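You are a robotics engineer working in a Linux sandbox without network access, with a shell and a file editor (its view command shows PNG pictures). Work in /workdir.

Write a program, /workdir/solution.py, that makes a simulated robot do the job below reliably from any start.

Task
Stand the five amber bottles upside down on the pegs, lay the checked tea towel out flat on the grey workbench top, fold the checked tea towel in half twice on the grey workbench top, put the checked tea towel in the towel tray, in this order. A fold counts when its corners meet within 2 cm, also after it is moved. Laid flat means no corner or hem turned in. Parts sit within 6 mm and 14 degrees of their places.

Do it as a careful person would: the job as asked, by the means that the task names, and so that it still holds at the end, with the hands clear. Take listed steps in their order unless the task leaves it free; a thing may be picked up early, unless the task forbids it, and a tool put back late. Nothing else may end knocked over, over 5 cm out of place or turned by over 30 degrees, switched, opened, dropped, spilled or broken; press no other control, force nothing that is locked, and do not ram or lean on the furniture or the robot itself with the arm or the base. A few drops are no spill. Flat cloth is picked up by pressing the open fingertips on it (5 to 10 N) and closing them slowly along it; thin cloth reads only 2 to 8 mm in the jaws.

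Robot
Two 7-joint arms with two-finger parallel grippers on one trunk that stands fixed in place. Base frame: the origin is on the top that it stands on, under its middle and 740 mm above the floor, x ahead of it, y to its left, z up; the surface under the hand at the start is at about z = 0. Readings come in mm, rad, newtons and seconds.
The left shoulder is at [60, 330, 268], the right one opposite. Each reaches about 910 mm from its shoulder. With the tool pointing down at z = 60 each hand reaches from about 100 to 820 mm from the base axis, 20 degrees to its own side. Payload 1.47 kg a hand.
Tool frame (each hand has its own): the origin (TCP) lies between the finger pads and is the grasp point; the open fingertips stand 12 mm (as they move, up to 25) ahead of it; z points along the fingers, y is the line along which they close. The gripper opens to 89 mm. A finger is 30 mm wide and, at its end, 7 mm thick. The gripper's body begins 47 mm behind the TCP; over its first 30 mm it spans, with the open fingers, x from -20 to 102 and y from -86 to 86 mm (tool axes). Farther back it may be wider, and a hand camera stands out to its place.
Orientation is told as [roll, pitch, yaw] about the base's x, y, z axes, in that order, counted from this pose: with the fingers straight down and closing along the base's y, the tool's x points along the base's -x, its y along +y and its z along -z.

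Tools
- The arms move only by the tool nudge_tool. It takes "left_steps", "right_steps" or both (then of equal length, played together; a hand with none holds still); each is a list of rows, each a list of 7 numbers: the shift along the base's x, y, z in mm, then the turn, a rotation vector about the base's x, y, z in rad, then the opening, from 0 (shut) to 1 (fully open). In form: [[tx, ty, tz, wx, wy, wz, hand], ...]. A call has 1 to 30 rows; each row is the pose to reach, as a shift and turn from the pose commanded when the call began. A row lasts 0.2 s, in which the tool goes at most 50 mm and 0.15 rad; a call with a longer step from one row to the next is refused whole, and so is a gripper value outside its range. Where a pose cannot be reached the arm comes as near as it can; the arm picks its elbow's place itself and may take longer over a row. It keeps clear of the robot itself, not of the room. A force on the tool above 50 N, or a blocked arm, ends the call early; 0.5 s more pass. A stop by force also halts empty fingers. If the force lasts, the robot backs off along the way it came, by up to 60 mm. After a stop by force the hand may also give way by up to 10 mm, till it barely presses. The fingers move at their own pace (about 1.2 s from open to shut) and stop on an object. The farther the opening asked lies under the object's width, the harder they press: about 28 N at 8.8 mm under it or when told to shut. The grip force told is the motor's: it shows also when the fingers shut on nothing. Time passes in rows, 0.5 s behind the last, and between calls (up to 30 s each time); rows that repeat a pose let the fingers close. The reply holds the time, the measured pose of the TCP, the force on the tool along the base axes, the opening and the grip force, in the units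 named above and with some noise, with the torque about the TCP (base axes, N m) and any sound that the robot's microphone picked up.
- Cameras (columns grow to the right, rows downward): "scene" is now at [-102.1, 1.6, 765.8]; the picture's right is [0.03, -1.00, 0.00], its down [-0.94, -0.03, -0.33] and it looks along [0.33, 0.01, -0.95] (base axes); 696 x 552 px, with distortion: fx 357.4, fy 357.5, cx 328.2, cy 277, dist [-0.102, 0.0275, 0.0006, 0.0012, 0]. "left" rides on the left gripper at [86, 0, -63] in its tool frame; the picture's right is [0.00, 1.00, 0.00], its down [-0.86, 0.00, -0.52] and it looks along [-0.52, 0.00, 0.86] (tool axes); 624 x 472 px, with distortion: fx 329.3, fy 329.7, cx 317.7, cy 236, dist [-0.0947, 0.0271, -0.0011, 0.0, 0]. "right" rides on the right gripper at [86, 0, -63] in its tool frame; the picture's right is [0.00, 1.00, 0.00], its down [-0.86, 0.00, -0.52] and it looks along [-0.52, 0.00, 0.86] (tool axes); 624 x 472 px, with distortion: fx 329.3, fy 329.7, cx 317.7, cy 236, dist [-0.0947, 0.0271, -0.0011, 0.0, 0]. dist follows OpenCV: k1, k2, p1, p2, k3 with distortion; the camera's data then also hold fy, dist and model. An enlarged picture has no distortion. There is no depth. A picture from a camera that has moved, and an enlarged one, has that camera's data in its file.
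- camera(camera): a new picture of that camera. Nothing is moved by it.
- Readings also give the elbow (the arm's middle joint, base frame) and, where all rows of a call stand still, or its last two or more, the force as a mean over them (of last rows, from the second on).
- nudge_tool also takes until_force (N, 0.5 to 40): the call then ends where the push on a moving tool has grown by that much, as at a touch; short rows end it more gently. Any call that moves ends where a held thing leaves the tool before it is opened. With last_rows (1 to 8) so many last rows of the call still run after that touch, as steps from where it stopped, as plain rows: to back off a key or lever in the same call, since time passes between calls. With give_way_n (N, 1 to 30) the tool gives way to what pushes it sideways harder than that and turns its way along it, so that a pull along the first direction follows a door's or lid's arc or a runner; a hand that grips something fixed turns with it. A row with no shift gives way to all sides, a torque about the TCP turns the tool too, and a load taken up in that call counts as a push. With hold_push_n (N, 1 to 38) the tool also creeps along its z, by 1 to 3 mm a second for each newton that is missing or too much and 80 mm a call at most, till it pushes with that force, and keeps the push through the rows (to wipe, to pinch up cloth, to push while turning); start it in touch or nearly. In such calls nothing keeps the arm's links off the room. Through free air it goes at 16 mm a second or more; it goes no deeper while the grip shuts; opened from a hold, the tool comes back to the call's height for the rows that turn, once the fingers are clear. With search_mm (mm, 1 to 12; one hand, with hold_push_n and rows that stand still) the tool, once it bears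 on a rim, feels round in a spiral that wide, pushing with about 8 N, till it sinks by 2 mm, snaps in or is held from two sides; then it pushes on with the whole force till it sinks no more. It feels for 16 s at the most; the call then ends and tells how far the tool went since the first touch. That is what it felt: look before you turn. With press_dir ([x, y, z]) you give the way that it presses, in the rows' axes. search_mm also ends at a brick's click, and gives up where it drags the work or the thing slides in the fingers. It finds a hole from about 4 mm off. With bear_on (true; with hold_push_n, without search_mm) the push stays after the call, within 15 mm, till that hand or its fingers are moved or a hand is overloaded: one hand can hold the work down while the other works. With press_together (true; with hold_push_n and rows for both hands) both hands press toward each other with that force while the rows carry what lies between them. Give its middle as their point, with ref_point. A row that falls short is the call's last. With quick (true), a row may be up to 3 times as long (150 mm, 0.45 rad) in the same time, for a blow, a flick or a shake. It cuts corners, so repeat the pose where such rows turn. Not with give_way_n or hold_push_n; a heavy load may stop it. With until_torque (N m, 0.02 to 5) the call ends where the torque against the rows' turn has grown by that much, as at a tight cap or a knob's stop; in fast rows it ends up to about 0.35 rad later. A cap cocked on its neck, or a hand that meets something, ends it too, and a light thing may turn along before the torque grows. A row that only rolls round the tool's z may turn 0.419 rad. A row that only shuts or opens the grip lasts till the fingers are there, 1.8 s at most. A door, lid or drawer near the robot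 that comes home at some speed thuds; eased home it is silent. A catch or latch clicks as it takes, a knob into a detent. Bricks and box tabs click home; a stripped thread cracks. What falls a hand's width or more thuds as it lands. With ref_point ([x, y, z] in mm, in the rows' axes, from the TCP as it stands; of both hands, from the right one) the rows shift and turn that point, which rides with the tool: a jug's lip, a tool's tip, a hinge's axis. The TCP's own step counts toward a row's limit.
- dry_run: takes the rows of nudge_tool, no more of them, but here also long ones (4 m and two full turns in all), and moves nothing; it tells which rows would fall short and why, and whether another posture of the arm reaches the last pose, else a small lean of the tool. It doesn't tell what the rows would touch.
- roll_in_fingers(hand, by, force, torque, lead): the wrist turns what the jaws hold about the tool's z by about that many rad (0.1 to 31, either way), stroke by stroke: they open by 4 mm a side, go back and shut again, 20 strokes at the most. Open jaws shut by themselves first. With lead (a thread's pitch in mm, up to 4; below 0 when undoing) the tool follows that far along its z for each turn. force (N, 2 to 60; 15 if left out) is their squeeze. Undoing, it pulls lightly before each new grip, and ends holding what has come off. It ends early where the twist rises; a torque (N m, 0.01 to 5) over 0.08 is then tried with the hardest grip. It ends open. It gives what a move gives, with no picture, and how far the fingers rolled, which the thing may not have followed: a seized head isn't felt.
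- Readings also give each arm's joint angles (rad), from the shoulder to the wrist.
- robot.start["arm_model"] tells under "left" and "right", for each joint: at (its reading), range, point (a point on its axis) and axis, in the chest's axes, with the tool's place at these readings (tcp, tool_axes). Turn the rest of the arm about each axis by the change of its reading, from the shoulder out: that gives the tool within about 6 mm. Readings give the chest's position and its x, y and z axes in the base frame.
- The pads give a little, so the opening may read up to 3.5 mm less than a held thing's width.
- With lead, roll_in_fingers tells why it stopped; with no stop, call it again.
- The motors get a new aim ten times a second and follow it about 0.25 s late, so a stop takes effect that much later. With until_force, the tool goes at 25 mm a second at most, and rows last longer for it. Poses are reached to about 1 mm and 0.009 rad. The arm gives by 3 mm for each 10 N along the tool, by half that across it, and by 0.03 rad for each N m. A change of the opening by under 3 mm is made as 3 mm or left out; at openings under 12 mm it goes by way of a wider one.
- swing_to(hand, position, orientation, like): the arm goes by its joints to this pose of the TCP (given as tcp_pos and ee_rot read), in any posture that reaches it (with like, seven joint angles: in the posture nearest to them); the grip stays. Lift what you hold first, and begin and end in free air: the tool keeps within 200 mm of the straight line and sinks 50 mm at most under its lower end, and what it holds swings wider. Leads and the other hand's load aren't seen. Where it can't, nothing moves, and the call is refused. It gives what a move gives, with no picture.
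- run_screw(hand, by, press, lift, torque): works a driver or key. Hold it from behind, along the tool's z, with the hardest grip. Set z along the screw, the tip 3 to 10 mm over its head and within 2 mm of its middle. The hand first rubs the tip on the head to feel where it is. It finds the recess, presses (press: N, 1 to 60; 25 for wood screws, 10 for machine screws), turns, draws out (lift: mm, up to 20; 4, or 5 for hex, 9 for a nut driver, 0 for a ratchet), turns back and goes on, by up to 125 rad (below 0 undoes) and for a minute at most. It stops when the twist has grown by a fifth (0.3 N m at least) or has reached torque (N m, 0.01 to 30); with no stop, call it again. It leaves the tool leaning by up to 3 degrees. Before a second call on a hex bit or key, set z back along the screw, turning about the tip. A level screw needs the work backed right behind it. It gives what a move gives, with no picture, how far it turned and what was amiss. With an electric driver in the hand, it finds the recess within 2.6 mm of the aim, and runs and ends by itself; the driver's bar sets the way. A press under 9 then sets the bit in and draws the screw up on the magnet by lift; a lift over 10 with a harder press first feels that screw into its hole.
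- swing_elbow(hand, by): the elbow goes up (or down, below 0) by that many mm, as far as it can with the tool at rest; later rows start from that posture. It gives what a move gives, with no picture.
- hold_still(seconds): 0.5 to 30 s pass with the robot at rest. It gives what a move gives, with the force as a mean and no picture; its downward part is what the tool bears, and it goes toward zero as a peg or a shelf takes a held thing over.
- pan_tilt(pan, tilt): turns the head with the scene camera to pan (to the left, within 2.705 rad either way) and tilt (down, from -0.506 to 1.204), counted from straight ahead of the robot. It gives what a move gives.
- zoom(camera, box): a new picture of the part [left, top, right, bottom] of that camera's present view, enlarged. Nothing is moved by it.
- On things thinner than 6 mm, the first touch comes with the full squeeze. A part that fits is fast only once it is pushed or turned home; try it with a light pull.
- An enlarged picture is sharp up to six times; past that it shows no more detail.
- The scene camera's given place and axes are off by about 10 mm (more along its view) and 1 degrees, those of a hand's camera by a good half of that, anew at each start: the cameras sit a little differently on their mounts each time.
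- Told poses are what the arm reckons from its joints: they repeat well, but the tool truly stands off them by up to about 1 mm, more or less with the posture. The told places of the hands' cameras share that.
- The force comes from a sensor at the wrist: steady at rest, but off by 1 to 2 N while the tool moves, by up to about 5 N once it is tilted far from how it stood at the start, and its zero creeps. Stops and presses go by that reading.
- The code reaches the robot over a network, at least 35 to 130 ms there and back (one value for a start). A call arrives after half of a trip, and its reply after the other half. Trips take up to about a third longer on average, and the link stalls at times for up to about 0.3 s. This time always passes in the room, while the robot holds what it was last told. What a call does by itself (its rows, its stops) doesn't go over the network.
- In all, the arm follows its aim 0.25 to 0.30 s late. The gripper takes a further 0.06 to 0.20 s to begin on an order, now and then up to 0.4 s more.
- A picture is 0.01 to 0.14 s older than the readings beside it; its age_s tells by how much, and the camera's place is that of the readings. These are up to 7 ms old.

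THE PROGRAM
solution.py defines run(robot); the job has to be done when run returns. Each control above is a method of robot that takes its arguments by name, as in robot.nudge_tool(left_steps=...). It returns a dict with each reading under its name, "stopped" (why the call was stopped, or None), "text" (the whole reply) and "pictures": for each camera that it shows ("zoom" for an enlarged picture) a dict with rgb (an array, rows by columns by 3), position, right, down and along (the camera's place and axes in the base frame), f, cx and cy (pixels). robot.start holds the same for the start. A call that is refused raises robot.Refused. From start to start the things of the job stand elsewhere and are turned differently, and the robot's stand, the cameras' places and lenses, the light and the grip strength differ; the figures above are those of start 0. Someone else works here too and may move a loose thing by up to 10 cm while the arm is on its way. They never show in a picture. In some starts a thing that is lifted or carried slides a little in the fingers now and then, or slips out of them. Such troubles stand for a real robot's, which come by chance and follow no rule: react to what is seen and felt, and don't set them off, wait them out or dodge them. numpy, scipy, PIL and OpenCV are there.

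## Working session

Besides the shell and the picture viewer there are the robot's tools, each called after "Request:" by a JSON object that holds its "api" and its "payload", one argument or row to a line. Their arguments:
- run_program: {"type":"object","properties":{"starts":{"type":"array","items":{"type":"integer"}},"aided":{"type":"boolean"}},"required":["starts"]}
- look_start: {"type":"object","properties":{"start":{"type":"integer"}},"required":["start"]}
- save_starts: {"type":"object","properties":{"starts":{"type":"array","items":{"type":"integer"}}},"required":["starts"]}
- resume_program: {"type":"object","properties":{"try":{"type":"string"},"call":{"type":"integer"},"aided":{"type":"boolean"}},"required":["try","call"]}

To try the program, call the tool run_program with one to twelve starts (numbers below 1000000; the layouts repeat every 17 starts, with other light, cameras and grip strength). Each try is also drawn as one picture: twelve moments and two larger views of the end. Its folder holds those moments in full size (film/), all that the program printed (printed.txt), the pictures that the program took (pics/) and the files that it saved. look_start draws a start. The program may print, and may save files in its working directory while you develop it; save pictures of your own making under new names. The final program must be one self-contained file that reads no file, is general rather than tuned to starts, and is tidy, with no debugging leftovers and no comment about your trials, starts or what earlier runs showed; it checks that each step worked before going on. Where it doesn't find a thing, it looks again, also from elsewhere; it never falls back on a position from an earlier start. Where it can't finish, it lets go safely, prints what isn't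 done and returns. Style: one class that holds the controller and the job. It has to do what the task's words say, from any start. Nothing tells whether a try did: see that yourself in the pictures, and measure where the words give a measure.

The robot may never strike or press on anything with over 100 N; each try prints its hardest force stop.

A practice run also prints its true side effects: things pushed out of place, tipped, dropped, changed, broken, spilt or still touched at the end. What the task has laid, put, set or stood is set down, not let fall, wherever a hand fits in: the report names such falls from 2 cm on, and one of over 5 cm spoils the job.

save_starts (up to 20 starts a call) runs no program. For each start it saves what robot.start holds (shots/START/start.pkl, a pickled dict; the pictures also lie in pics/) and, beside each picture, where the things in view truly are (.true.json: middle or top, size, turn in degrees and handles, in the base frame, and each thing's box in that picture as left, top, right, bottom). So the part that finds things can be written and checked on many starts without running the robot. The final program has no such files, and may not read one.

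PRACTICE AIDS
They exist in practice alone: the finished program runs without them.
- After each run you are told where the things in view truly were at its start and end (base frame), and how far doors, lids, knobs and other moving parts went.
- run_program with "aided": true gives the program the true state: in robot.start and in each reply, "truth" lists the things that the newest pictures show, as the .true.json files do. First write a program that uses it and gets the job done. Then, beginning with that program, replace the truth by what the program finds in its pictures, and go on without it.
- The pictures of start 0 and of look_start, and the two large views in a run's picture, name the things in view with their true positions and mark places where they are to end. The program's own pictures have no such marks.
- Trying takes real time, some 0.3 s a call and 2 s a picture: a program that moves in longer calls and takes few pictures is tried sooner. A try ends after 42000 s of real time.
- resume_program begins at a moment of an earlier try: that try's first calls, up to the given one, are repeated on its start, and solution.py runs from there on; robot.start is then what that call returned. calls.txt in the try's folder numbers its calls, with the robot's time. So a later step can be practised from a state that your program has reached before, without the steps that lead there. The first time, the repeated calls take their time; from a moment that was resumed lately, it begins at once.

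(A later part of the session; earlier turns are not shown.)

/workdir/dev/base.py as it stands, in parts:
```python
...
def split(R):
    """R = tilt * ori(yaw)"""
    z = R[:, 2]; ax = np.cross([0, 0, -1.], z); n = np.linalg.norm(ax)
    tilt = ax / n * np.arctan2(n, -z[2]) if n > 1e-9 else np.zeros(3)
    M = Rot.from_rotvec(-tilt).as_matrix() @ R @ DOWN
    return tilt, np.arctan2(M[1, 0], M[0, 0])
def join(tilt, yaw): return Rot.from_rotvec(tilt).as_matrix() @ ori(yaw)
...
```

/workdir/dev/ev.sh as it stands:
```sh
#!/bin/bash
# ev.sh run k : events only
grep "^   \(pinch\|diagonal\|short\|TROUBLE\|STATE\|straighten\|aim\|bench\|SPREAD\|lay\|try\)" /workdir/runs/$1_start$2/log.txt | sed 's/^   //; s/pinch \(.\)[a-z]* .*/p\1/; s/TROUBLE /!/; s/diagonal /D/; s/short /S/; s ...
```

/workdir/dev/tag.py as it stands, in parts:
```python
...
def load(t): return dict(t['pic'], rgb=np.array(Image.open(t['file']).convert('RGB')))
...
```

View /tmp/b.png

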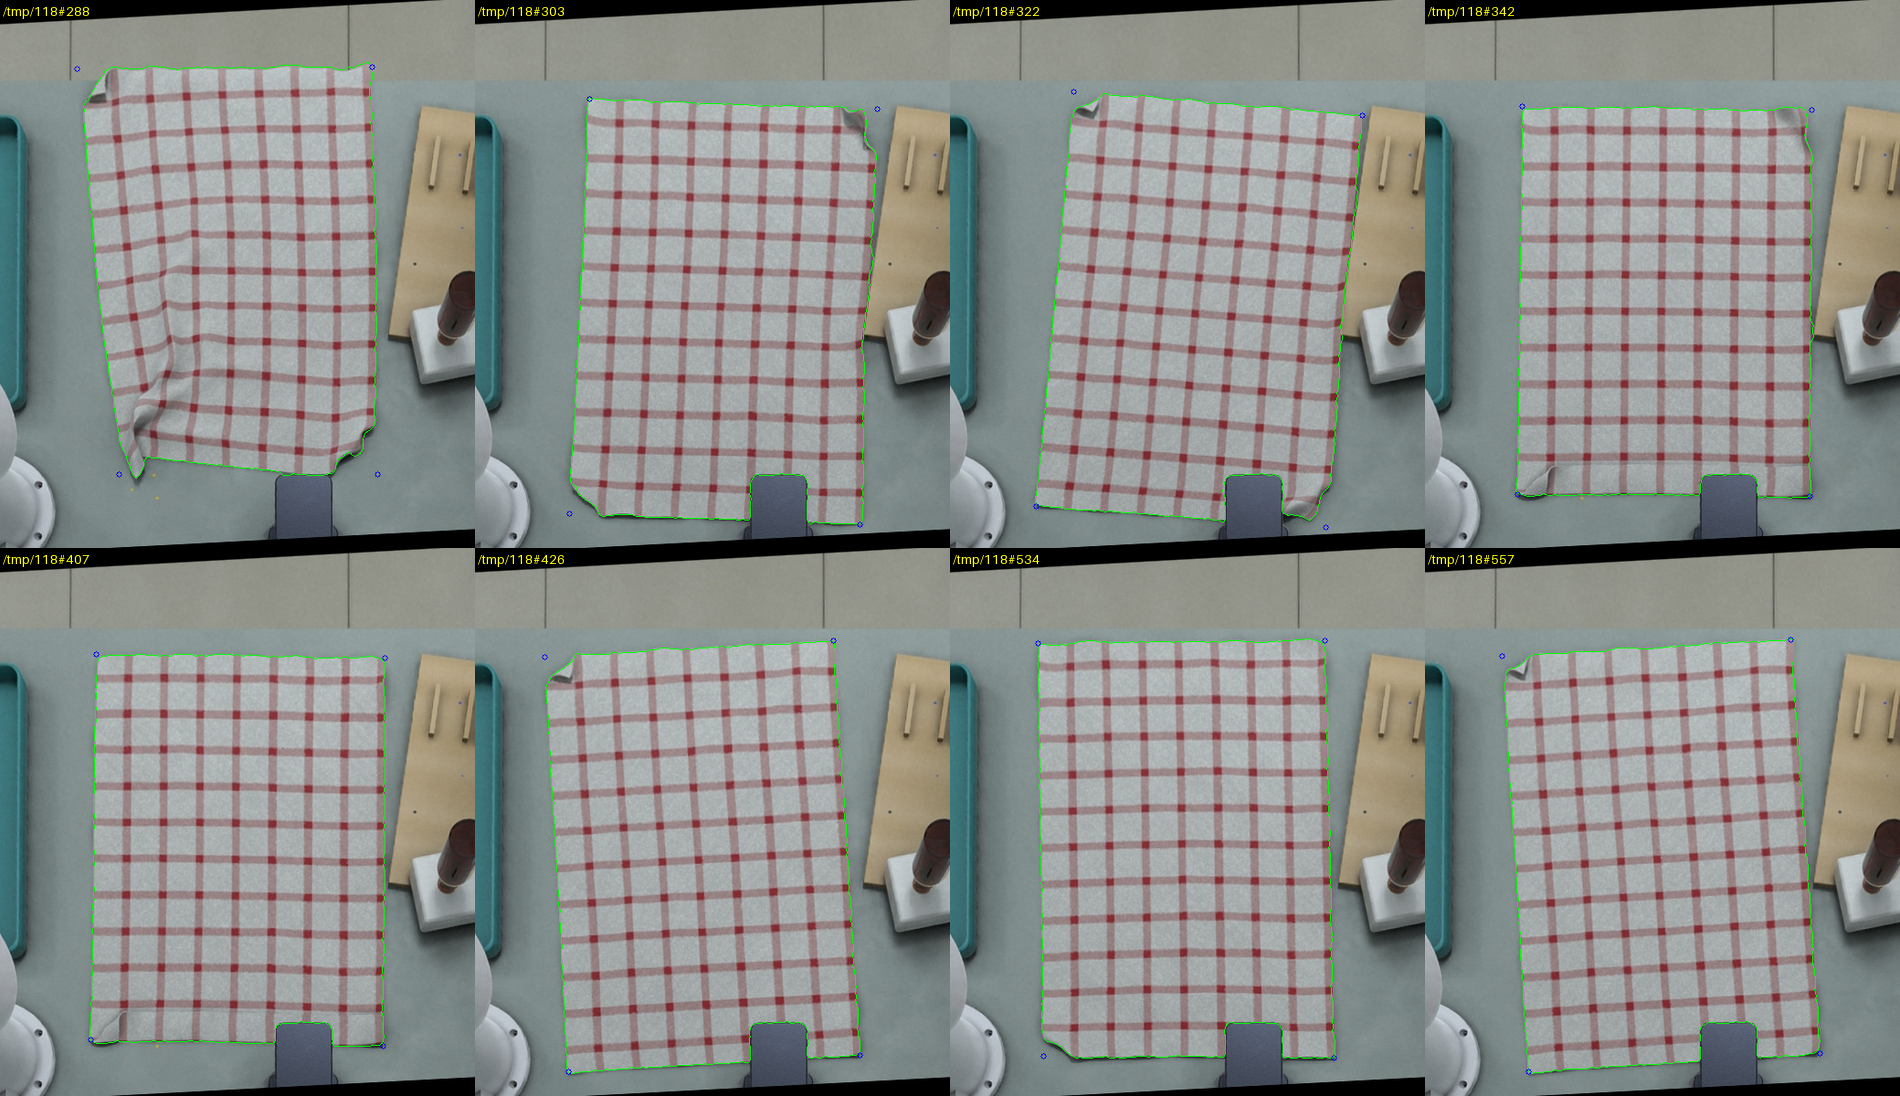

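View /tmp/a.png

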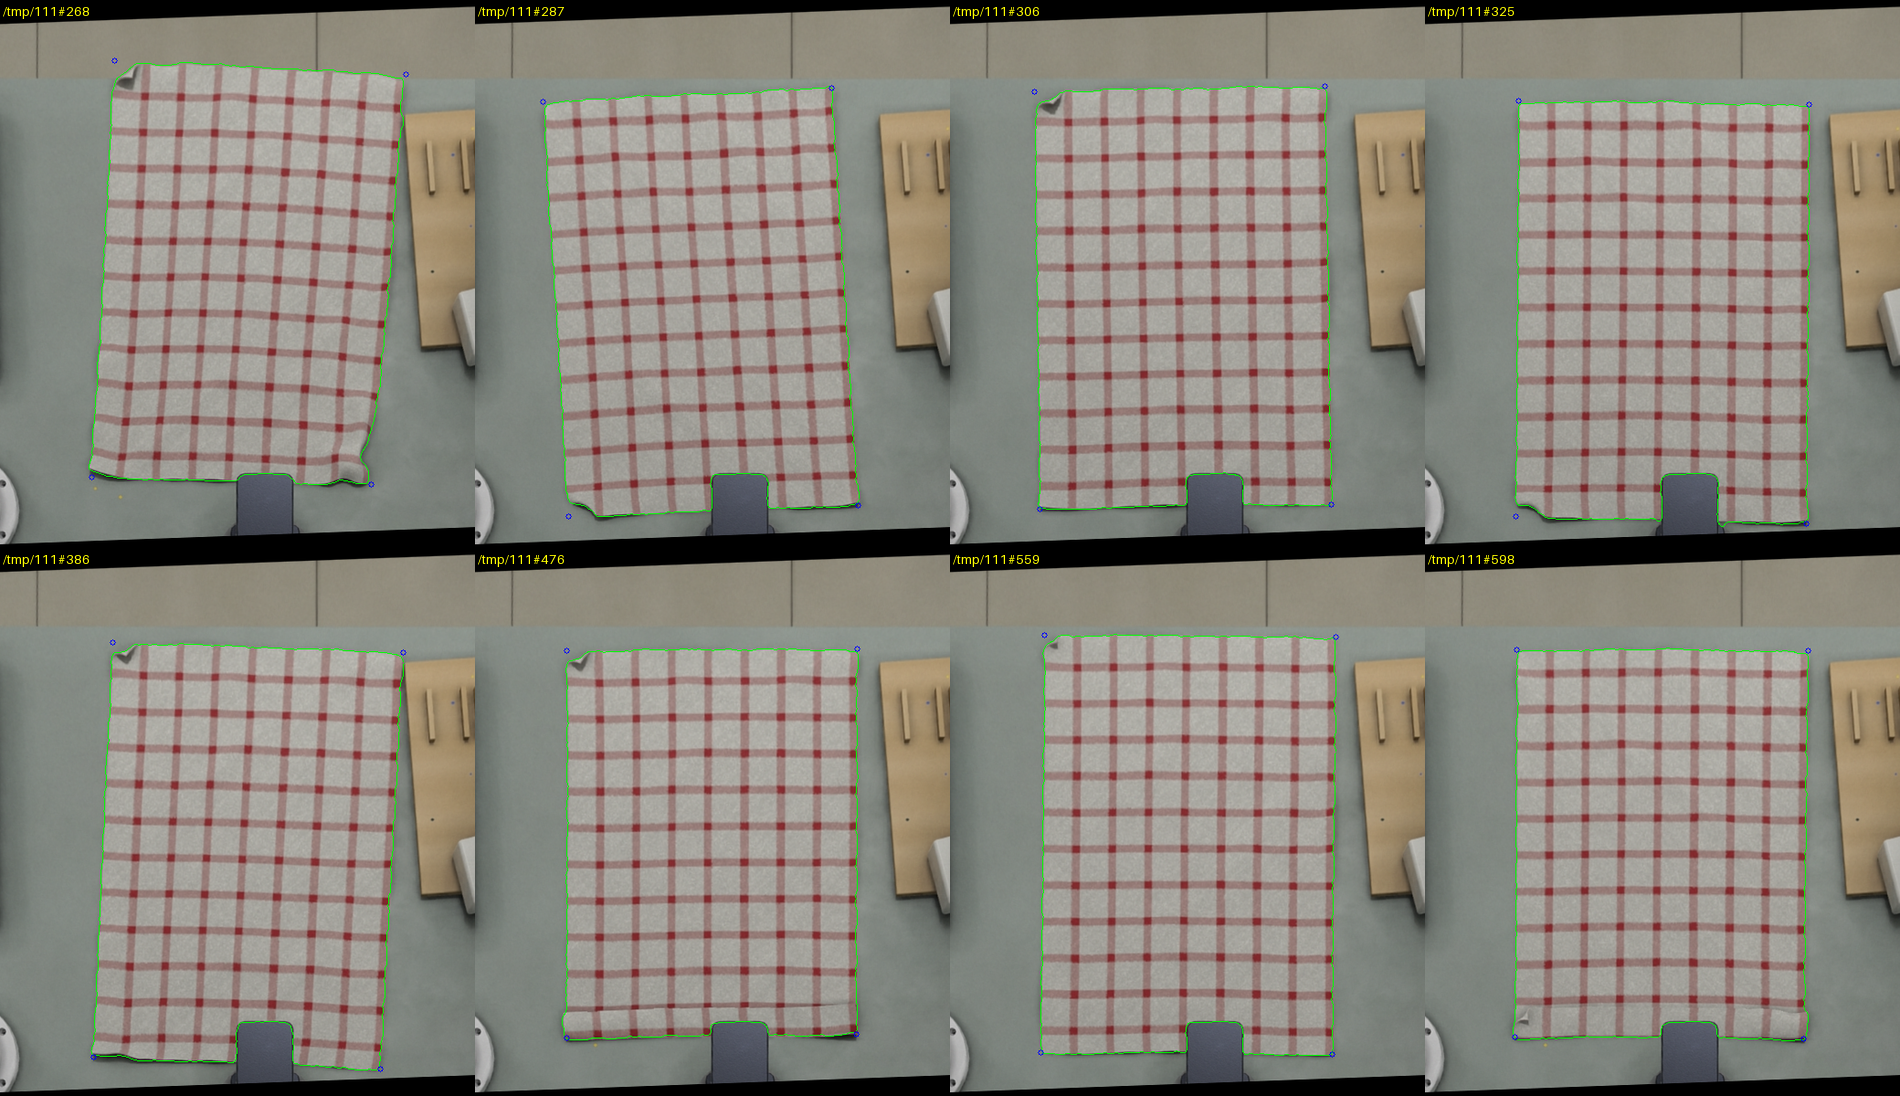

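```bash
cd /workdir; for k in 108 109 110 114 106 102 112; do echo == $k; grep -a "   bench" runs/032_start$k/log.txt; awk '/^#/{n=$1} /^   state/{print n, $0} /^   aim/{print n,$0} /TROUBLE/{print n,$0}' runs/032_start$k/log.txt | cut -c1-160; dev/ev.sh 032 $k; done
```

```text
== 108
   bench 534.6 -69.14 111.0
#167    state 2 [[188, 17], [331, -17], [365, 184], [194, 255]] [147.1, 203.8, 185.4, 238.1] [13.1, 14.8, 14.7, 37.5]
#277    state 2 [[81, -73], [530, -39], [512, 230], [106, 191]] [450.9, 269.0, 407.5, 265.6] [19.7, 3.6, 3.5, 17.9]
#333    state 2 [[97, -62], [551, -58], [544, 192], [88, 206]] [454.8, 250.8, 455.8, 267.7] [-0.7, -0.2, 3.7, 6.1]
#402    state 2 [[102, -45], [551, -1], [446, 320], [72, 189]] [450.6, 337.9, 396.8, 235.7] [5.3, 25.1, 3.3, 15.1]
#486    state 2 [[109, -79], [542, -85], [540, 235], [77, 222]] [433.4, 320.1, 463.3, 303.4] [20.3, -0.4, 4.5, 37.3]
#509    state 2 [[80, -52], [508, -53], [506, 262], [82, 266]] [427.3, 315.5, 424.1, 318.5] [0.3, 34.7, 0.4, -0.8]
bench 534.6 -69.14 111 =0 pr pl D362 pr D377 lay [] pl D385 lay [(1.3, 'left', 199), (1. pr D430 lay [(1.4, 'left', 197), (1. pr D495 lay [(1.4, 'left', 194), (2. pl S241 =0 pr pl D397 lay [(0.6, 'left', 243), (1. pr D482 lay [(0.3, 'left', 244), (1. pr S259 =0 pr pl D393 lay [(2.3, 'right', 173)] pr D390 lay [] pl D429 lay [(4.6, 'right', 185)] pl S193 =0 pr pl D334 pr D425 lay [(0.7, 'right', 241), (1 pl D454 lay [(0.4, 'right', 246), (1 pl D413 lay [(0.4, 'right', 251), (1 pl S224 =1 =0 pr pl D369 lay [] pr D387 lay [] pl D374 lay [] 
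== 109
   bench 535.6 -114.8 67.2
#194    state 2 [[135, 23], [297, -16], [547, 110], [212, 252]] [166.2, 280.5, 363.8, 241.5] [16.3, -0.2, 190.1, 15.2]
#294    state 2 [[108, -77], [539, -98], [543, 221], [104, 227]] [431.5, 319.8, 439.2, 304.0] [7.9, 2.7, 0.2, 21.2]
#317    state 2 [[69, -93], [538, -87], [530, 228], [70, 224]] [468.8, 314.6, 460.1, 316.3] [1.0, 5.5, 5.0, 0.3]
#334    aim [268.0, 265.0] [74.39, 18.12] 3.6
#342    state 3 [[265, -88], [496, -91], [500, 230], [272, 231]] [230.8, 321.0, 228.1, 319.5] [4.0, 0.5, -0.2, 1.2]
#353    state 4 [[215, -42], [543, -43], [538, 183], [215, 185]] [328.5, 226.7, 322.9, 226.6] [3.9, 2.7, -0.1, 1.8]
#364    TROUBLE the towel's edge was missed
#369    state 5 [[231, -42], [556, -43], [569, 184], [231, 185]] [324.8, 226.6, 337.5, 227.4] [3.2, 4.0, 6.6, 1.8]
#423    state 2 [[103, -80], [551, -84], [541, 241], [95, 203]] [447.5, 325.0, 446.7, 283.2] [16.1, 6.0, 6.5, 21.8]
#446    state 2 [[50, -91], [508, -122], [524, 193], [70, 224]] [459.1, 315.6, 454.6, 315.2] [0.1, 5.2, 0.2, 2.5]
#459    aim [272.92, 268.0] [55.41, 18.74] 1.32
#467    state 3 [[264, -103], [495, -104], [502, 215], [275, 225]] [231.3, 319.8, 226.9, 328.3] [10.3, 0.6, -1.5, 3.8]
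#478    state 4 [[213, -39], [536, -44], [540, 184], [209, 184]] [323.0, 227.8, 331.2, 223.8] [4.4, -1.9, 0.1, 9.8]
#491    aim [340.0, 342.0] [23.06, 18.68] 4.51
#499    state 5 [[343, -36], [507, -37], [507, 194], [335, 188]] [164.2, 231.6, 172.0, 224.2] [2.1, 1.0, -0.6, 10.2]
#539    state 6 [[337, 279], [474, 257], [509, 484], [351, 504]] [138.2, 229.1, 159.4, 225.4] [9.0, 2.8, -2.0, 5.3]
#574    TROUBLE no trailing corner was caught
#582    state 2 [[242, 68], [362, -8], [435, 113], [306, 169]] [142.8, 141.5, 140.1, 120.4] [13.9, 6.1, 9.6, 15.8]
#603    TROUBLE no trailing corner was caught
#611    state 2 [[224, -54], [367, -30], [497, 71], [285, 142]] [144.4, 164.8, 224.3, 205.4] [46.7, 2.6, 22.3, 5.5]
#632    TROUBLE no trailing corner was caught
#640    state 2 [[201, 29], [400, 15], [500, 143], [242, 141]] [199.5, 162.5, 258.1, 119.5] [25.9, 6.5, 30.7, 14.6]
#661    TROUBLE no trailing corner was caught
#669    state 2 [[249, 3], [374, -51], [434, 109], [252, 134]] [136.2, 170.0, 183.1, 131.1] [10.2, 19.6, 25.1, 17.5]
bench 535.6 -114.8 67 =0 pr pl pl D344 pr D420 lay [] pl D467 lay [(0.3, 'left', 261), (1. pr D471 lay [(1.0, 'left', 243), (1. pl S240 =1 =2 aim [268.0, 265.0] [74.39, 1 =3 =4 !the towel's edge was missed =0 pr pl D290 pr D468 lay [(2.0, 'left', 177), (2. pl S215 =1 =2 aim [272.92, 268.0] [55.41,  =3 =4 aim [340.0, 342.0] [23.06, 1 =5 =0 pl !no trailing corner was caug =0 pr !no trailing corner was caug =0 pr !no trailing corner was caug =0 pr !no trailing corner was caug =0 pr pl D235 
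== 110
   bench 533.6 -240.0 -58.0
#167    state 2 [[130, -76], [297, -120], [418, 60], [212, 152]] [173.0, 216.7, 225.6, 242.4] [16.8, 2.6, 55.1, 13.1]
#241    state 2 [[98, -205], [548, -212], [552, 95], [98, 75]] [449.6, 306.7, 454.8, 279.9] [19.9, 6.8, 2.4, 20.1]
#260    state 2 [[64, -216], [519, -182], [499, 136], [44, 95]] [455.9, 318.8, 457.1, 311.8] [1.5, 8.6, 4.7, 6.4]
#273    aim [258.55, 261.02] [13.2, 13.59] -14.73
#281    state 3 [[246, -228], [474, -238], [490, 87], [254, 101]] [228.8, 325.2, 236.9, 329.4] [13.4, 4.4, 3.3, 11.0]
#292    state 4 [[206, -173], [534, -169], [537, 62], [204, 56]] [328.1, 231.1, 333.0, 229.1] [4.1, 0.2, 11.2, 12.9]
#305    aim [339.96, 332.97] [20.79, 16.79] -5.04
#313    state 5 [[323, -171], [485, -172], [497, 57], [324, 58]] [162.0, 229.4, 173.0, 229.6] [2.7, 0.4, 8.6, 7.0]
#344    state 6 [[282, 192], [437, 186], [444, 408], [281, 414]] [154.9, 222.6, 163.5, 222.0] [14.5, 2.5, -1.0, 8.0]
bench 533.6 -240.0 -58 =0 pr pl D360 pr D369 lay [] pl D505 lay [(2.9, 'left', 207), (3. pl S221 =1 =2 aim [258.55, 261.02] [13.2,  =3 =4 aim [339.96, 332.97] [20.79, =5 =6 
== 114
   bench 536.6 -119.0 63.0
#167    state 2 [[135, 24], [295, -18], [531, 118], [212, 251]] [165.3, 272.3, 346.0, 240.1] [16.0, 0.5, 172.5, 14.9]
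#224    TROUBLE stopped in row 23 (right hand): the held thing left the tool; the commanded pose is now the measured one
#233    state 2 [[235, 18], [558, -15], [519, 260], [339, 169]] [324.5, 278.0, 201.2, 183.6] [53.8, 19.1, 24.5, 1.8]
#270    state 2 [[101, -80], [552, -96], [549, 225], [95, 216]] [451.4, 320.3, 453.9, 296.4] [-1.4, 5.0, 4.9, 3.6]
#285    state 2 [[74, -96], [529, -59], [509, 256], [53, 219]] [456.3, 315.3, 457.3, 315.1] [1.6, -0.2, 4.0, 8.5]
#298    aim [263.06, 264.0] [18.28, 17.46] -12.18
#306    state 3 [[255, -99], [480, -109], [502, 212], [267, 220]] [224.9, 321.8, 235.7, 319.9] [1.3, 0.2, 1.6, 8.1]
#317    state 4 [[217, -48], [547, -46], [541, 183], [214, 177]] [330.0, 229.1, 327.2, 225.0] [1.9, 1.1, -3.1, 0.9]
#330    aim [337.0, 333.0] [21.32, 17.8] 4.58
#338    state 5 [[333, -41], [497, -43], [501, 185], [338, 187]] [164.3, 228.6, 162.9, 227.8] [1.0, 2.6, 1.1, 2.4]
#378    state 6 [[347, 272], [503, 285], [477, 509], [325, 497]] [156.8, 225.5, 151.6, 226.0] [3.3, 1.1, -4.9, -0.1]
bench 536.6 -119.0 63 =0 pr pl D376 lay [] pr D393 lay [(2.9, 'right', 174), (2 pl S176 !stopped in row 23 (right ha =0 pr pl D421 lay [(0.2, 'left', 243), (1. pr S250 =1 =2 aim [263.06, 264.0] [18.28,  =3 =4 aim [337.0, 333.0] [21.32, 1 =5 =6 
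== 106
   bench 537.6 -46.68 111.0
#180    state 2 [[134, 27], [335, -16], [364, 193], [211, 247]] [204.9, 210.8, 162.4, 232.8] [14.0, 15.2, 12.2, 14.4]
#255    state 2 [[125, -56], [552, -31], [540, 173], [135, 194]] [427.7, 205.1, 405.5, 250.6] [17.8, 5.1, -1.3, 20.0]
#308    state 2 [[138, -38], [546, 35], [541, 236], [91, 209]] [414.1, 201.2, 450.2, 251.4] [8.4, 3.8, 11.6, 3.5]
#378    state 2 [[107, -53], [540, -41], [502, 280], [77, 226]] [433.4, 323.6, 429.0, 281.2] [23.5, 11.8, 8.5, 14.1]
#397    state 2 [[76, -51], [533, -41], [529, 273], [71, 266]] [457.2, 314.3, 458.0, 316.9] [1.3, 2.1, 6.2, 4.6]
#410    aim [265.96, 259.65] [34.4, 16.31] -7.31
#418    state 3 [[255, -53], [487, -57], [492, 265], [267, 268]] [232.2, 321.4, 225.4, 321.1] [4.9, 0.5, -1.8, 5.9]
#429    state 4 [[216, 1], [545, 1], [540, 228], [212, 225]] [328.4, 227.6, 327.9, 224.3] [4.3, 2.6, -1.1, 5.6]
#442    aim [347.0, 343.84] [24.41, 19.14] 12.63
#450    state 5 [[348, 15], [513, 11], [511, 243], [341, 239]] [164.6, 231.6, 169.7, 224.5] [2.1, 0.7, -0.5, 7.9]
#490    state 6 [[298, 273], [457, 273], [456, 504], [302, 506]] [159.9, 230.8, 154.0, 233.0] [3.5, 7.0, -1.8, 2.7]
bench 537.6 -46.68 111 =0 pr pl D348 pr D393 lay [] pl D445 lay [(1.3, 'left', 206), (2. pr S210 =0 pr pl D470 lay [(2.4, 'right', 174), (2 pr D468 lay [(4.0, 'left', 185), (3. pl S207 =0 pr pl D427 lay [] pr D485 lay [] pl D479 lay [(0.9, 'left', 216), (2. pr S262 =1 =2 aim [265.96, 259.65] [34.4,  =3 =4 aim [347.0, 343.84] [24.41,  =5 =6 
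== 102
   bench 537.6 -143.0 39.0
#166    state 2 [[134, 33], [333, -16], [360, 195], [215, 245]] [204.8, 212.1, 153.5, 227.3] [22.5, 14.7, 12.1, 10.4]
#234    state 2 [[90, -63], [556, -53], [540, 182], [138, 153]] [465.7, 235.2, 402.6, 220.7] [14.8, 5.3, -1.1, -1.7]
#331    state 2 [[101, -103], [556, -112], [544, 215], [114, 157]] [455.2, 327.0, 434.0, 260.6] [15.2, 10.0, 7.7, 16.6]
#350    state 2 [[71, -120], [532, -120], [530, 194], [75, 197]] [460.8, 314.0, 454.8, 316.4] [1.0, 11.1, 0.7, 5.0]
#369    state 2 [[75, -115], [532, -116], [535, 202], [74, 201]] [456.3, 318.1, 461.3, 315.3] [4.1, 1.4, 2.6, -0.7]
#382    aim [256.0, 261.0] [14.59, 14.18] -5.25
#390    state 3 [[260, -124], [491, -121], [491, 199], [258, 196]] [230.7, 320.4, 233.2, 320.5] [3.0, 2.3, 3.4, 2.9]
#401    state 4 [[219, -71], [539, -69], [539, 160], [217, 156]] [320.1, 228.6, 322.6, 227.2] [3.5, 1.7, -1.2, 2.6]
#414    aim [338.17, 334.04] [15.61, 14.31] 4.41
#422    state 5 [[338, -66], [500, -66], [497, 164], [336, 164]] [162.2, 230.1, 161.1, 229.9] [2.2, 2.6, 0.2, 2.8]
#462    state 6 [[343, 222], [499, 268], [431, 486], [287, 437]] [162.3, 228.1, 151.9, 222.2] [3.2, 2.2, -2.0, -0.9]
bench 537.6 -143.0 39 =0 pr pl D385 lay [] pr D379 lay [(1.8, 'right', 203), (2 pl S183 =0 pr pl D455 lay [(2.7, 'left', 169)] pr D483 lay [(0.4, 'right', 246), (1 pl D461 lay [(0.5, 'right', 240), (1 pl pl D463 lay [(0.4, 'right', 246), (1 pl S211 =1 =1 =2 aim [256.0, 261.0] [14.59, 1 =3 =4 aim [338.17, 334.04] [15.61, =5 =6 
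== 112
   bench 537.6 -121.0 61.0
#167    state 2 [[140, 31], [331, -17], [364, 188], [214, 253]] [196.8, 207.4, 164.0, 234.3] [10.4, 15.0, 11.2, 16.9]
#301    state 2 [[124, -65], [564, 5], [535, 196], [94, 154]] [444.8, 193.8, 443.1, 221.1] [11.1, 10.1, 1.9, 14.7]
#354    state 2 [[96, -103], [553, -27], [494, 287], [78, 202]] [463.4, 319.6, 425.2, 305.9] [8.7, 17.6, 3.6, 8.7]
#373    state 2 [[71, -92], [525, -109], [536, 208], [74, 222]] [454.3, 316.3, 462.2, 313.7] [6.0, 2.7, 9.6, 1.0]
#386    aim [253.06, 262.91] [14.55, 11.86] -3.67
#394    state 3 [[261, -116], [488, -108], [482, 211], [253, 204]] [227.2, 319.5, 229.2, 320.3] [5.2, 0.7, 0.9, 0.1]
#405    state 4 [[214, -51], [538, -50], [534, 176], [213, 175]] [323.3, 226.2, 321.4, 226.0] [4.4, 1.1, 1.1, 4.4]
#418    aim [343.69, 340.43] [15.16, 15.33] 7.39
#426    state 5 [[339, -40], [503, -49], [507, 179], [343, 189]] [163.8, 228.3, 164.3, 228.7] [0.7, 3.2, -0.8, 8.2]
#466    state 6 [[322, 217], [484, 218], [480, 448], [319, 441]] [162.3, 229.4, 160.9, 224.3] [1.5, 3.4, -2.9, 1.7]
bench 537.6 -121.0 61 =0 pr pl D383 lay [] pr D400 lay [] pl D375 lay [] pr D399 lay [] pl D430 lay [(4.9, 'left', 214)] pr D470 lay [(5.0, 'left', 220), (7. pl S176 =0 pr pl D425 lay [] pr D507 lay [(2.9, 'right', 230)] pl S241 =1 =2 aim [253.06, 262.91] [14.55, =3 =4 aim [343.69, 340.43] [15.16, =5 =6 
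```

```bash
cd /workdir; python3 - <<'EOF'
import pickle
for k,a,b in ((109,290,545),(110,238,345)):
    T=pickle.load(open(f'/workdir/runs/032_start{k}/tags.pkl','rb')); print(k,[t['n'] for t in T if t['tag']=='see_towel' and a<=t['n']<=b])
EOF
```

```text
109 [294, 300, 304, 317, 323, 327, 334, 342, 353, 359, 369, 371, 380, 383, 386, 397, 406, 410, 423, 429, 433, 446, 452, 459, 467, 478, 484, 491, 499, 507, 518, 524, 539]
110 [241, 247, 260, 266, 273, 281, 292, 298, 305, 313, 321, 323, 329, 344]
```

```bash
cd /workdir; python3 dev/fl.py 032 4 s 109:317,327,353,359,369,499,524,539; cp /tmp/a.png /tmp/b.png; python3 dev/fl.py 032 4 s 110:241,260,266,273,281,292,313,344
```

```text
(no output)
```

View /tmp/b.png

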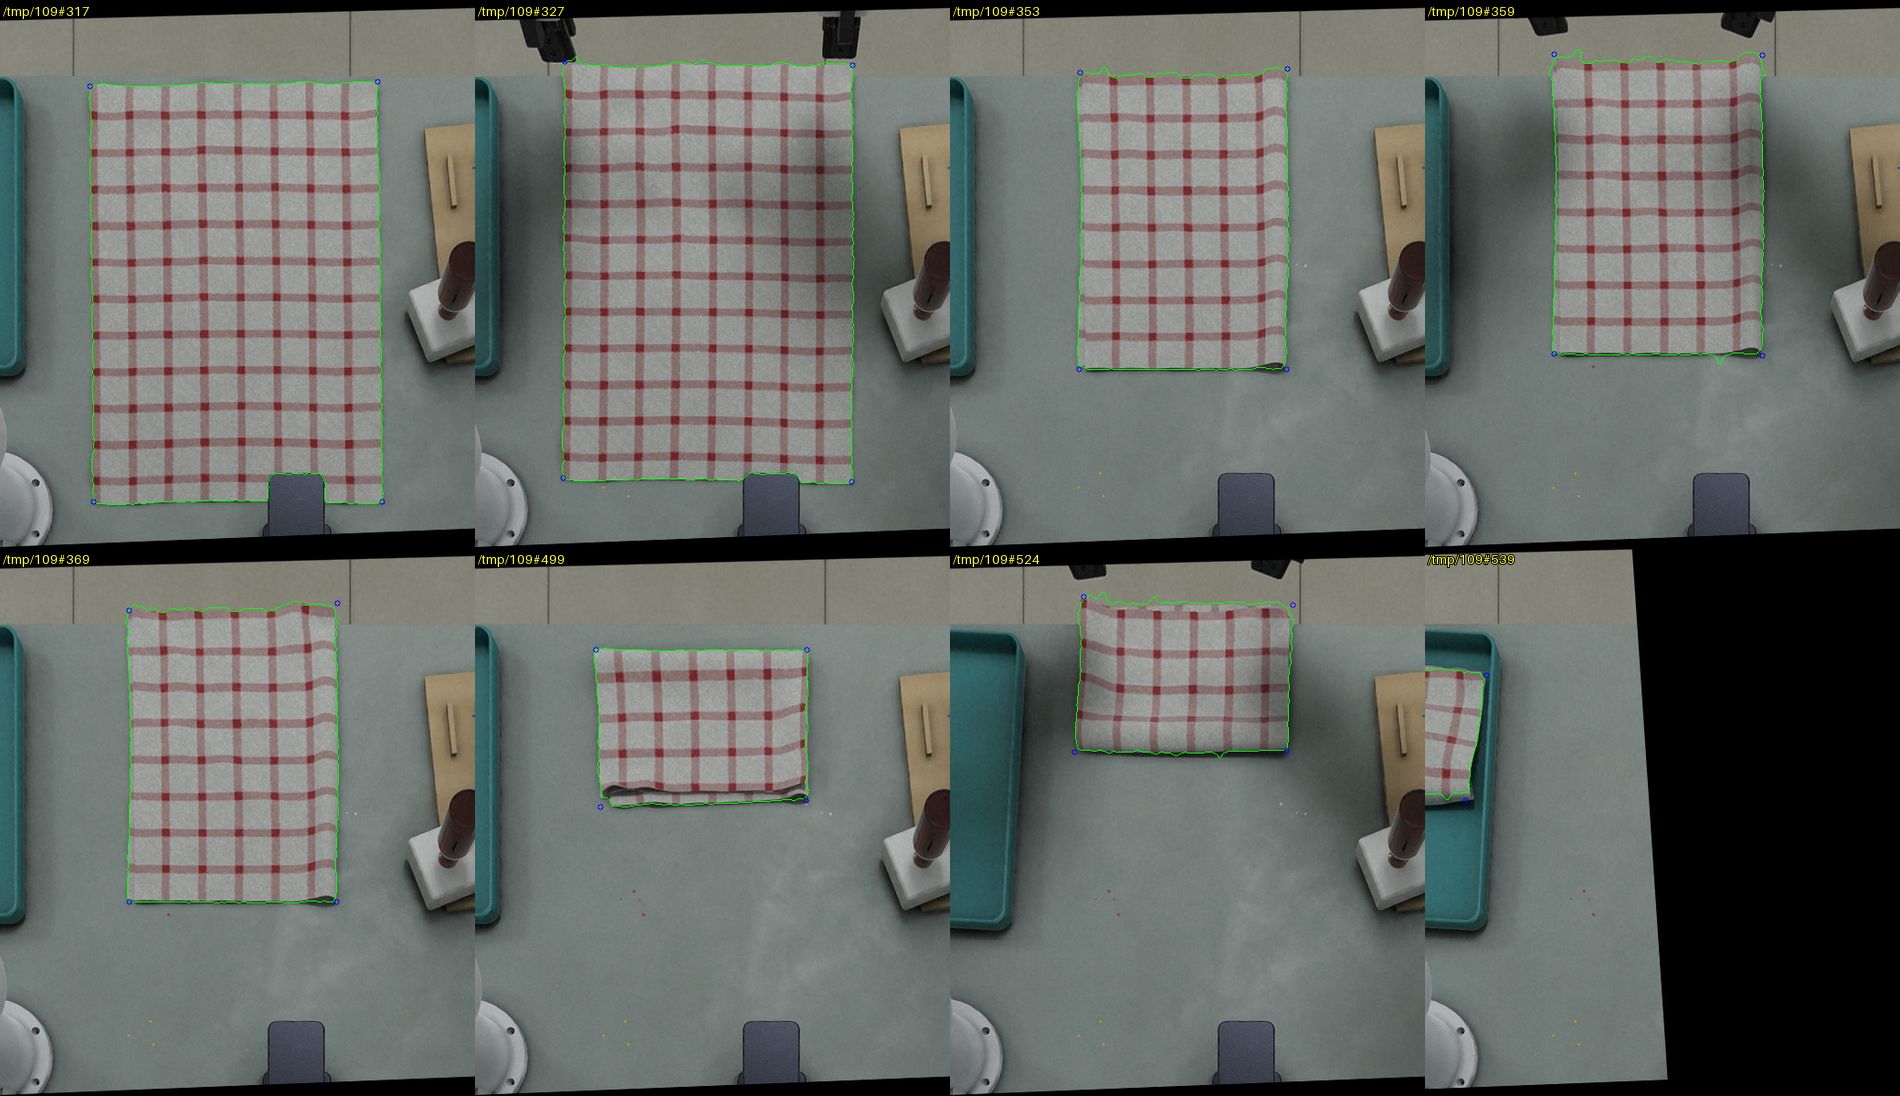

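View /tmp/a.png

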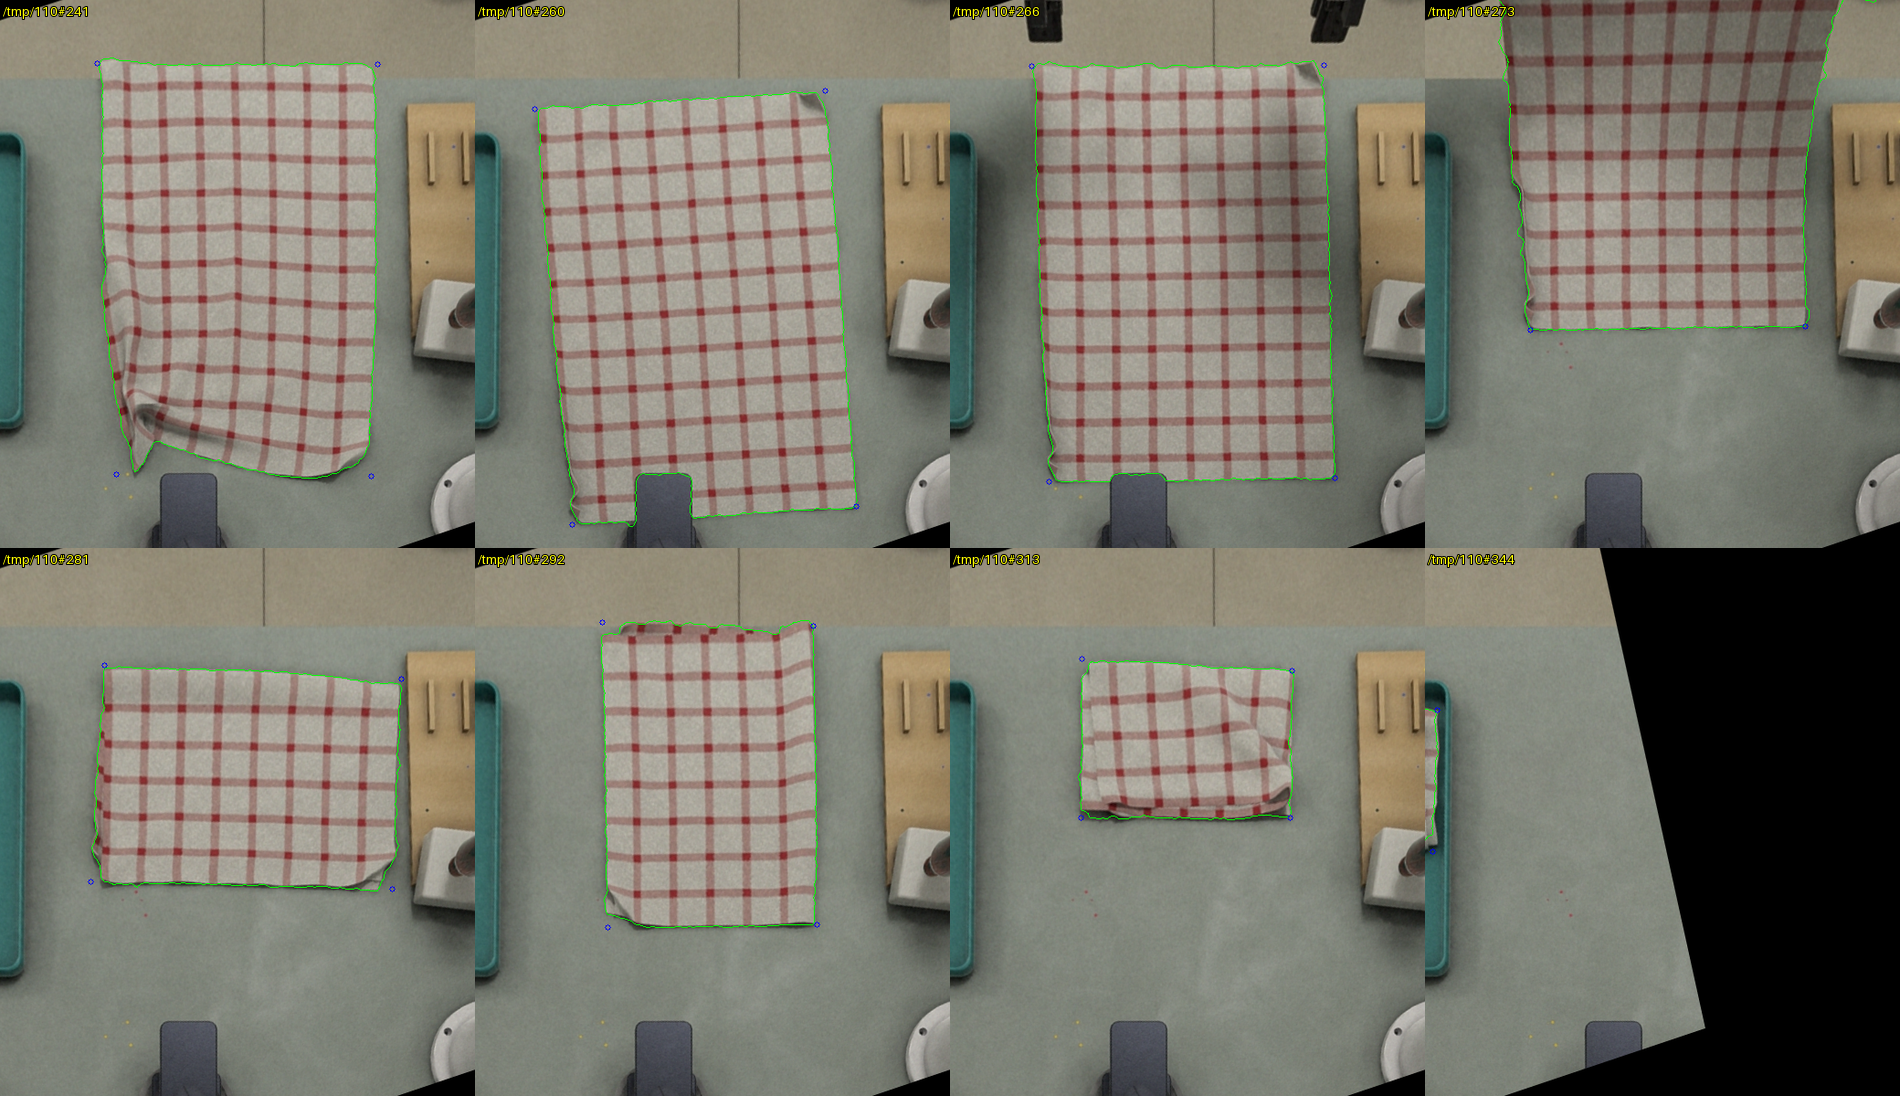

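```bash
cd /workdir; python3 dev/fl.py 032 5 s 108:277,333,402,486,509 106:255,308 102:234 112:301 114:270
```

```text
(no output)
```

View /tmp/a.png

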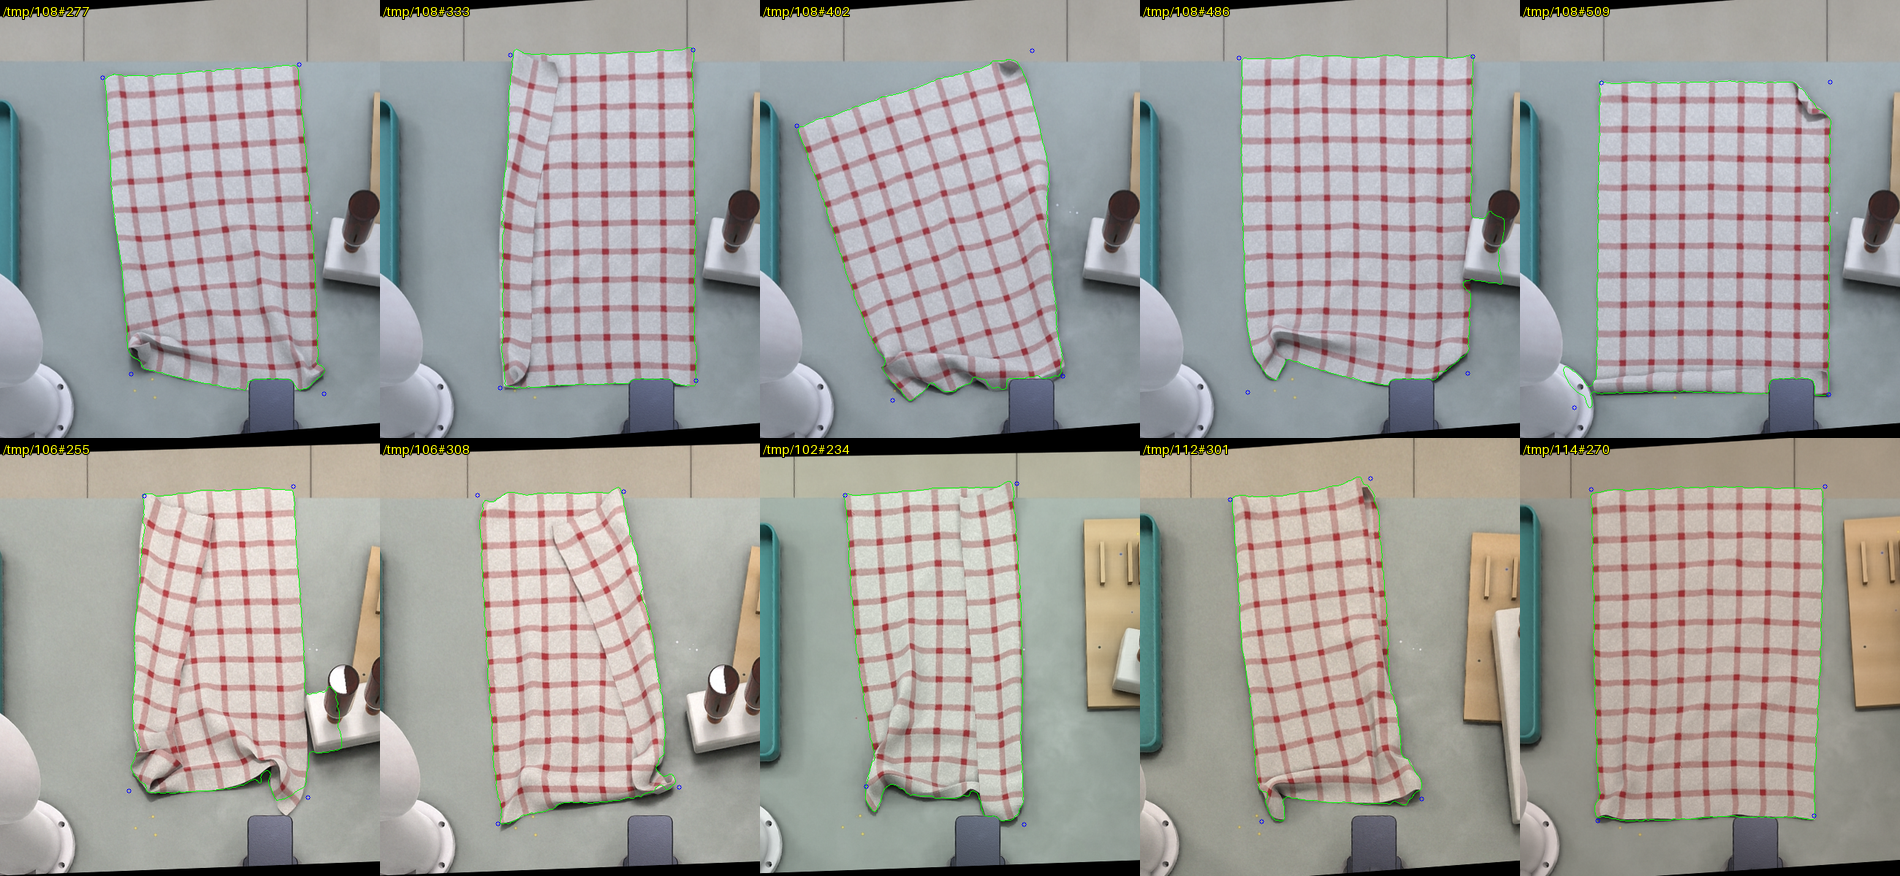

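```bash
cd /workdir; cat dev/v.py; python3 - <<'EOF'
import pickle,glob,re
import numpy as np
for d in sorted(glob.glob('/workdir/runs/030_start*')+glob.glob('/workdir/runs/029_start*')):
    T={t['n']:t for t in pickle.load(open(d+'/tags.pkl','rb'))}; n=0; out=[]
    L=open(d+'/log.txt').read().split('\n')
    for i,l in enumerate(L):
        if l.startswith('#'): n=int(l[1:].split()[0])
        if l.startswith('   state') and L[i+1].split()[-1] in '12':
            c=[x for x in T[n]['truth'] if 'checked' in x['name'] and 'own_corners' in x]
            if c:
                c=np.array(c[0]['own_corners']); nm=[('F' if p[0]>300 else 'n')+('L' if p[1]>c[:,1].mean() else 'R')+'%d'%p[2] for p in c]
                out.append('#%d=%s %s'%(n,L[i+1].split()[-1],','.join(nm)))
    print(d[-11:],' | '.join(out))
for k,n in ((118,288),(111,268),(110,260)):
    s=0
    for l in open(f'/workdir/runs/032_start{k}/log.txt'):
        if l.startswith('#') and int(l[1:].split()[0])<=n: s+=int(re.search(r' r(\d+) ',l).group(1))
    print(k,n,s/60)
EOF
```

```text
import sys
args=sys.argv[1:]; sys.argv=['x']
exec(open('/workdir/dev/fl.py').read().split('\nif __name__')[0])
run=args[0]; x0,x1,dy0,dy1=map(int,args[2].split(',')); ims=[];names=[]
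for a in args[3:]:
    k,ns=a.split(':'); k=int(k); T=shots(run,k); e,y=lane(run,k); j=mkjob(k)
    for n in ns.split(','):
        t=[t for t in T if t['n']==int(n)][0]; ims.append(ortho(mk(j,t),y+dy0,y+dy1,x0,x1,1,0.5)); names.append(f'{k}#{n}')
save(ims,int(args[1]),1900//int(args[1]),names=names)
029_start51 
029_start52 
029_start53 #253=1 FR-14,nR1,nL28,FL18 | #276=1 nR12,FR20,FL1,nL1 | #299=1 FR1,nR1,nL14,FL6 | #326=1 nR11,FR15,FL1,nL1 | #349=2 FR1,nR1,nL12,FL5
029_start54 #330=1 nL1,FL1,FR9,nR17 | #353=2 FL9,nL11,nR1,FR1
029_start55 #296=1 nR1,FR15,FL1,nL1 | #398=1 nR1,FR20,FL1,nL1
029_start57 #268=1 nR1,FR8,FL1,nL6 | #291=2 FR17,nR1,nL1,FL5
029_start59 #307=1 FR3,nR1,nL1,FL8 | #334=2 nR10,FR17,FL7,nL1
029_start61 
029_start62 #259=1 nR1,FR8,FL5,nL1 | #282=2 FR14,nR1,nL2,FL9
029_start63 #214=1 FR7,nR1,nL1,FL4 | #241=2 nR1,FR8,FL9,nL1
029_start64 #217=1 nR1,FR8,FL3,nL1 | #240=2 FR12,nR1,nL1,FL15 | #374=1 nR13,FR11,FL1,nL5 | #397=2 FR1,nR1,nL1,FL1
029_start66 
030_start68 #77=1 FR1,nR1,nL2,FL3 | #100=2 nR1,FR2,FL8,nL1
030_start69 #82=1 FR5,nR1,nL1,FL14 | #105=2 nR1,FR1,FL1,nL1
030_start70 #82=1 FR5,nR1,nL5,FL20 | #105=1 nR1,FR9,FL9,nL1 | #128=2 FR3,nR1,nL3,FL19
030_start71 
030_start72 #90=2 FR3,nR1,nL1,FL3
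030_start73 #73=1 FL0,nL1,nR1,FR4 | #92=2 nL3,FL18,FR1,nR1
030_start74 
030_start75 #90=1 FL1,nL1,nR16,FR1 | #113=1 nL7,FL30,FR1,nR30 | #140=1 FL1,nL5,nR5,FR1 | #163=2 nL7,FL1,FR1,nR12
030_start76 #92=1 FR3,nR1,nL1,FL13 | #115=2 nR8,FR3,FL7,nL1
030_start77 #138=1 nR23,FR3,FL1,nL11 | #161=2 FR1,nR17,nL2,FL18
030_start82 #161=1 FR10,nR1,nL1,FL7 | #184=2 nR1,FR15,FL7,nL3
030_start83 #106=1 FR11,nR1,nL14,FL13 | #129=2 nR1,FR14,FL1,nL1
118 288 61.93333333333333
111 268 62.4
110 260 50.766666666666666
```

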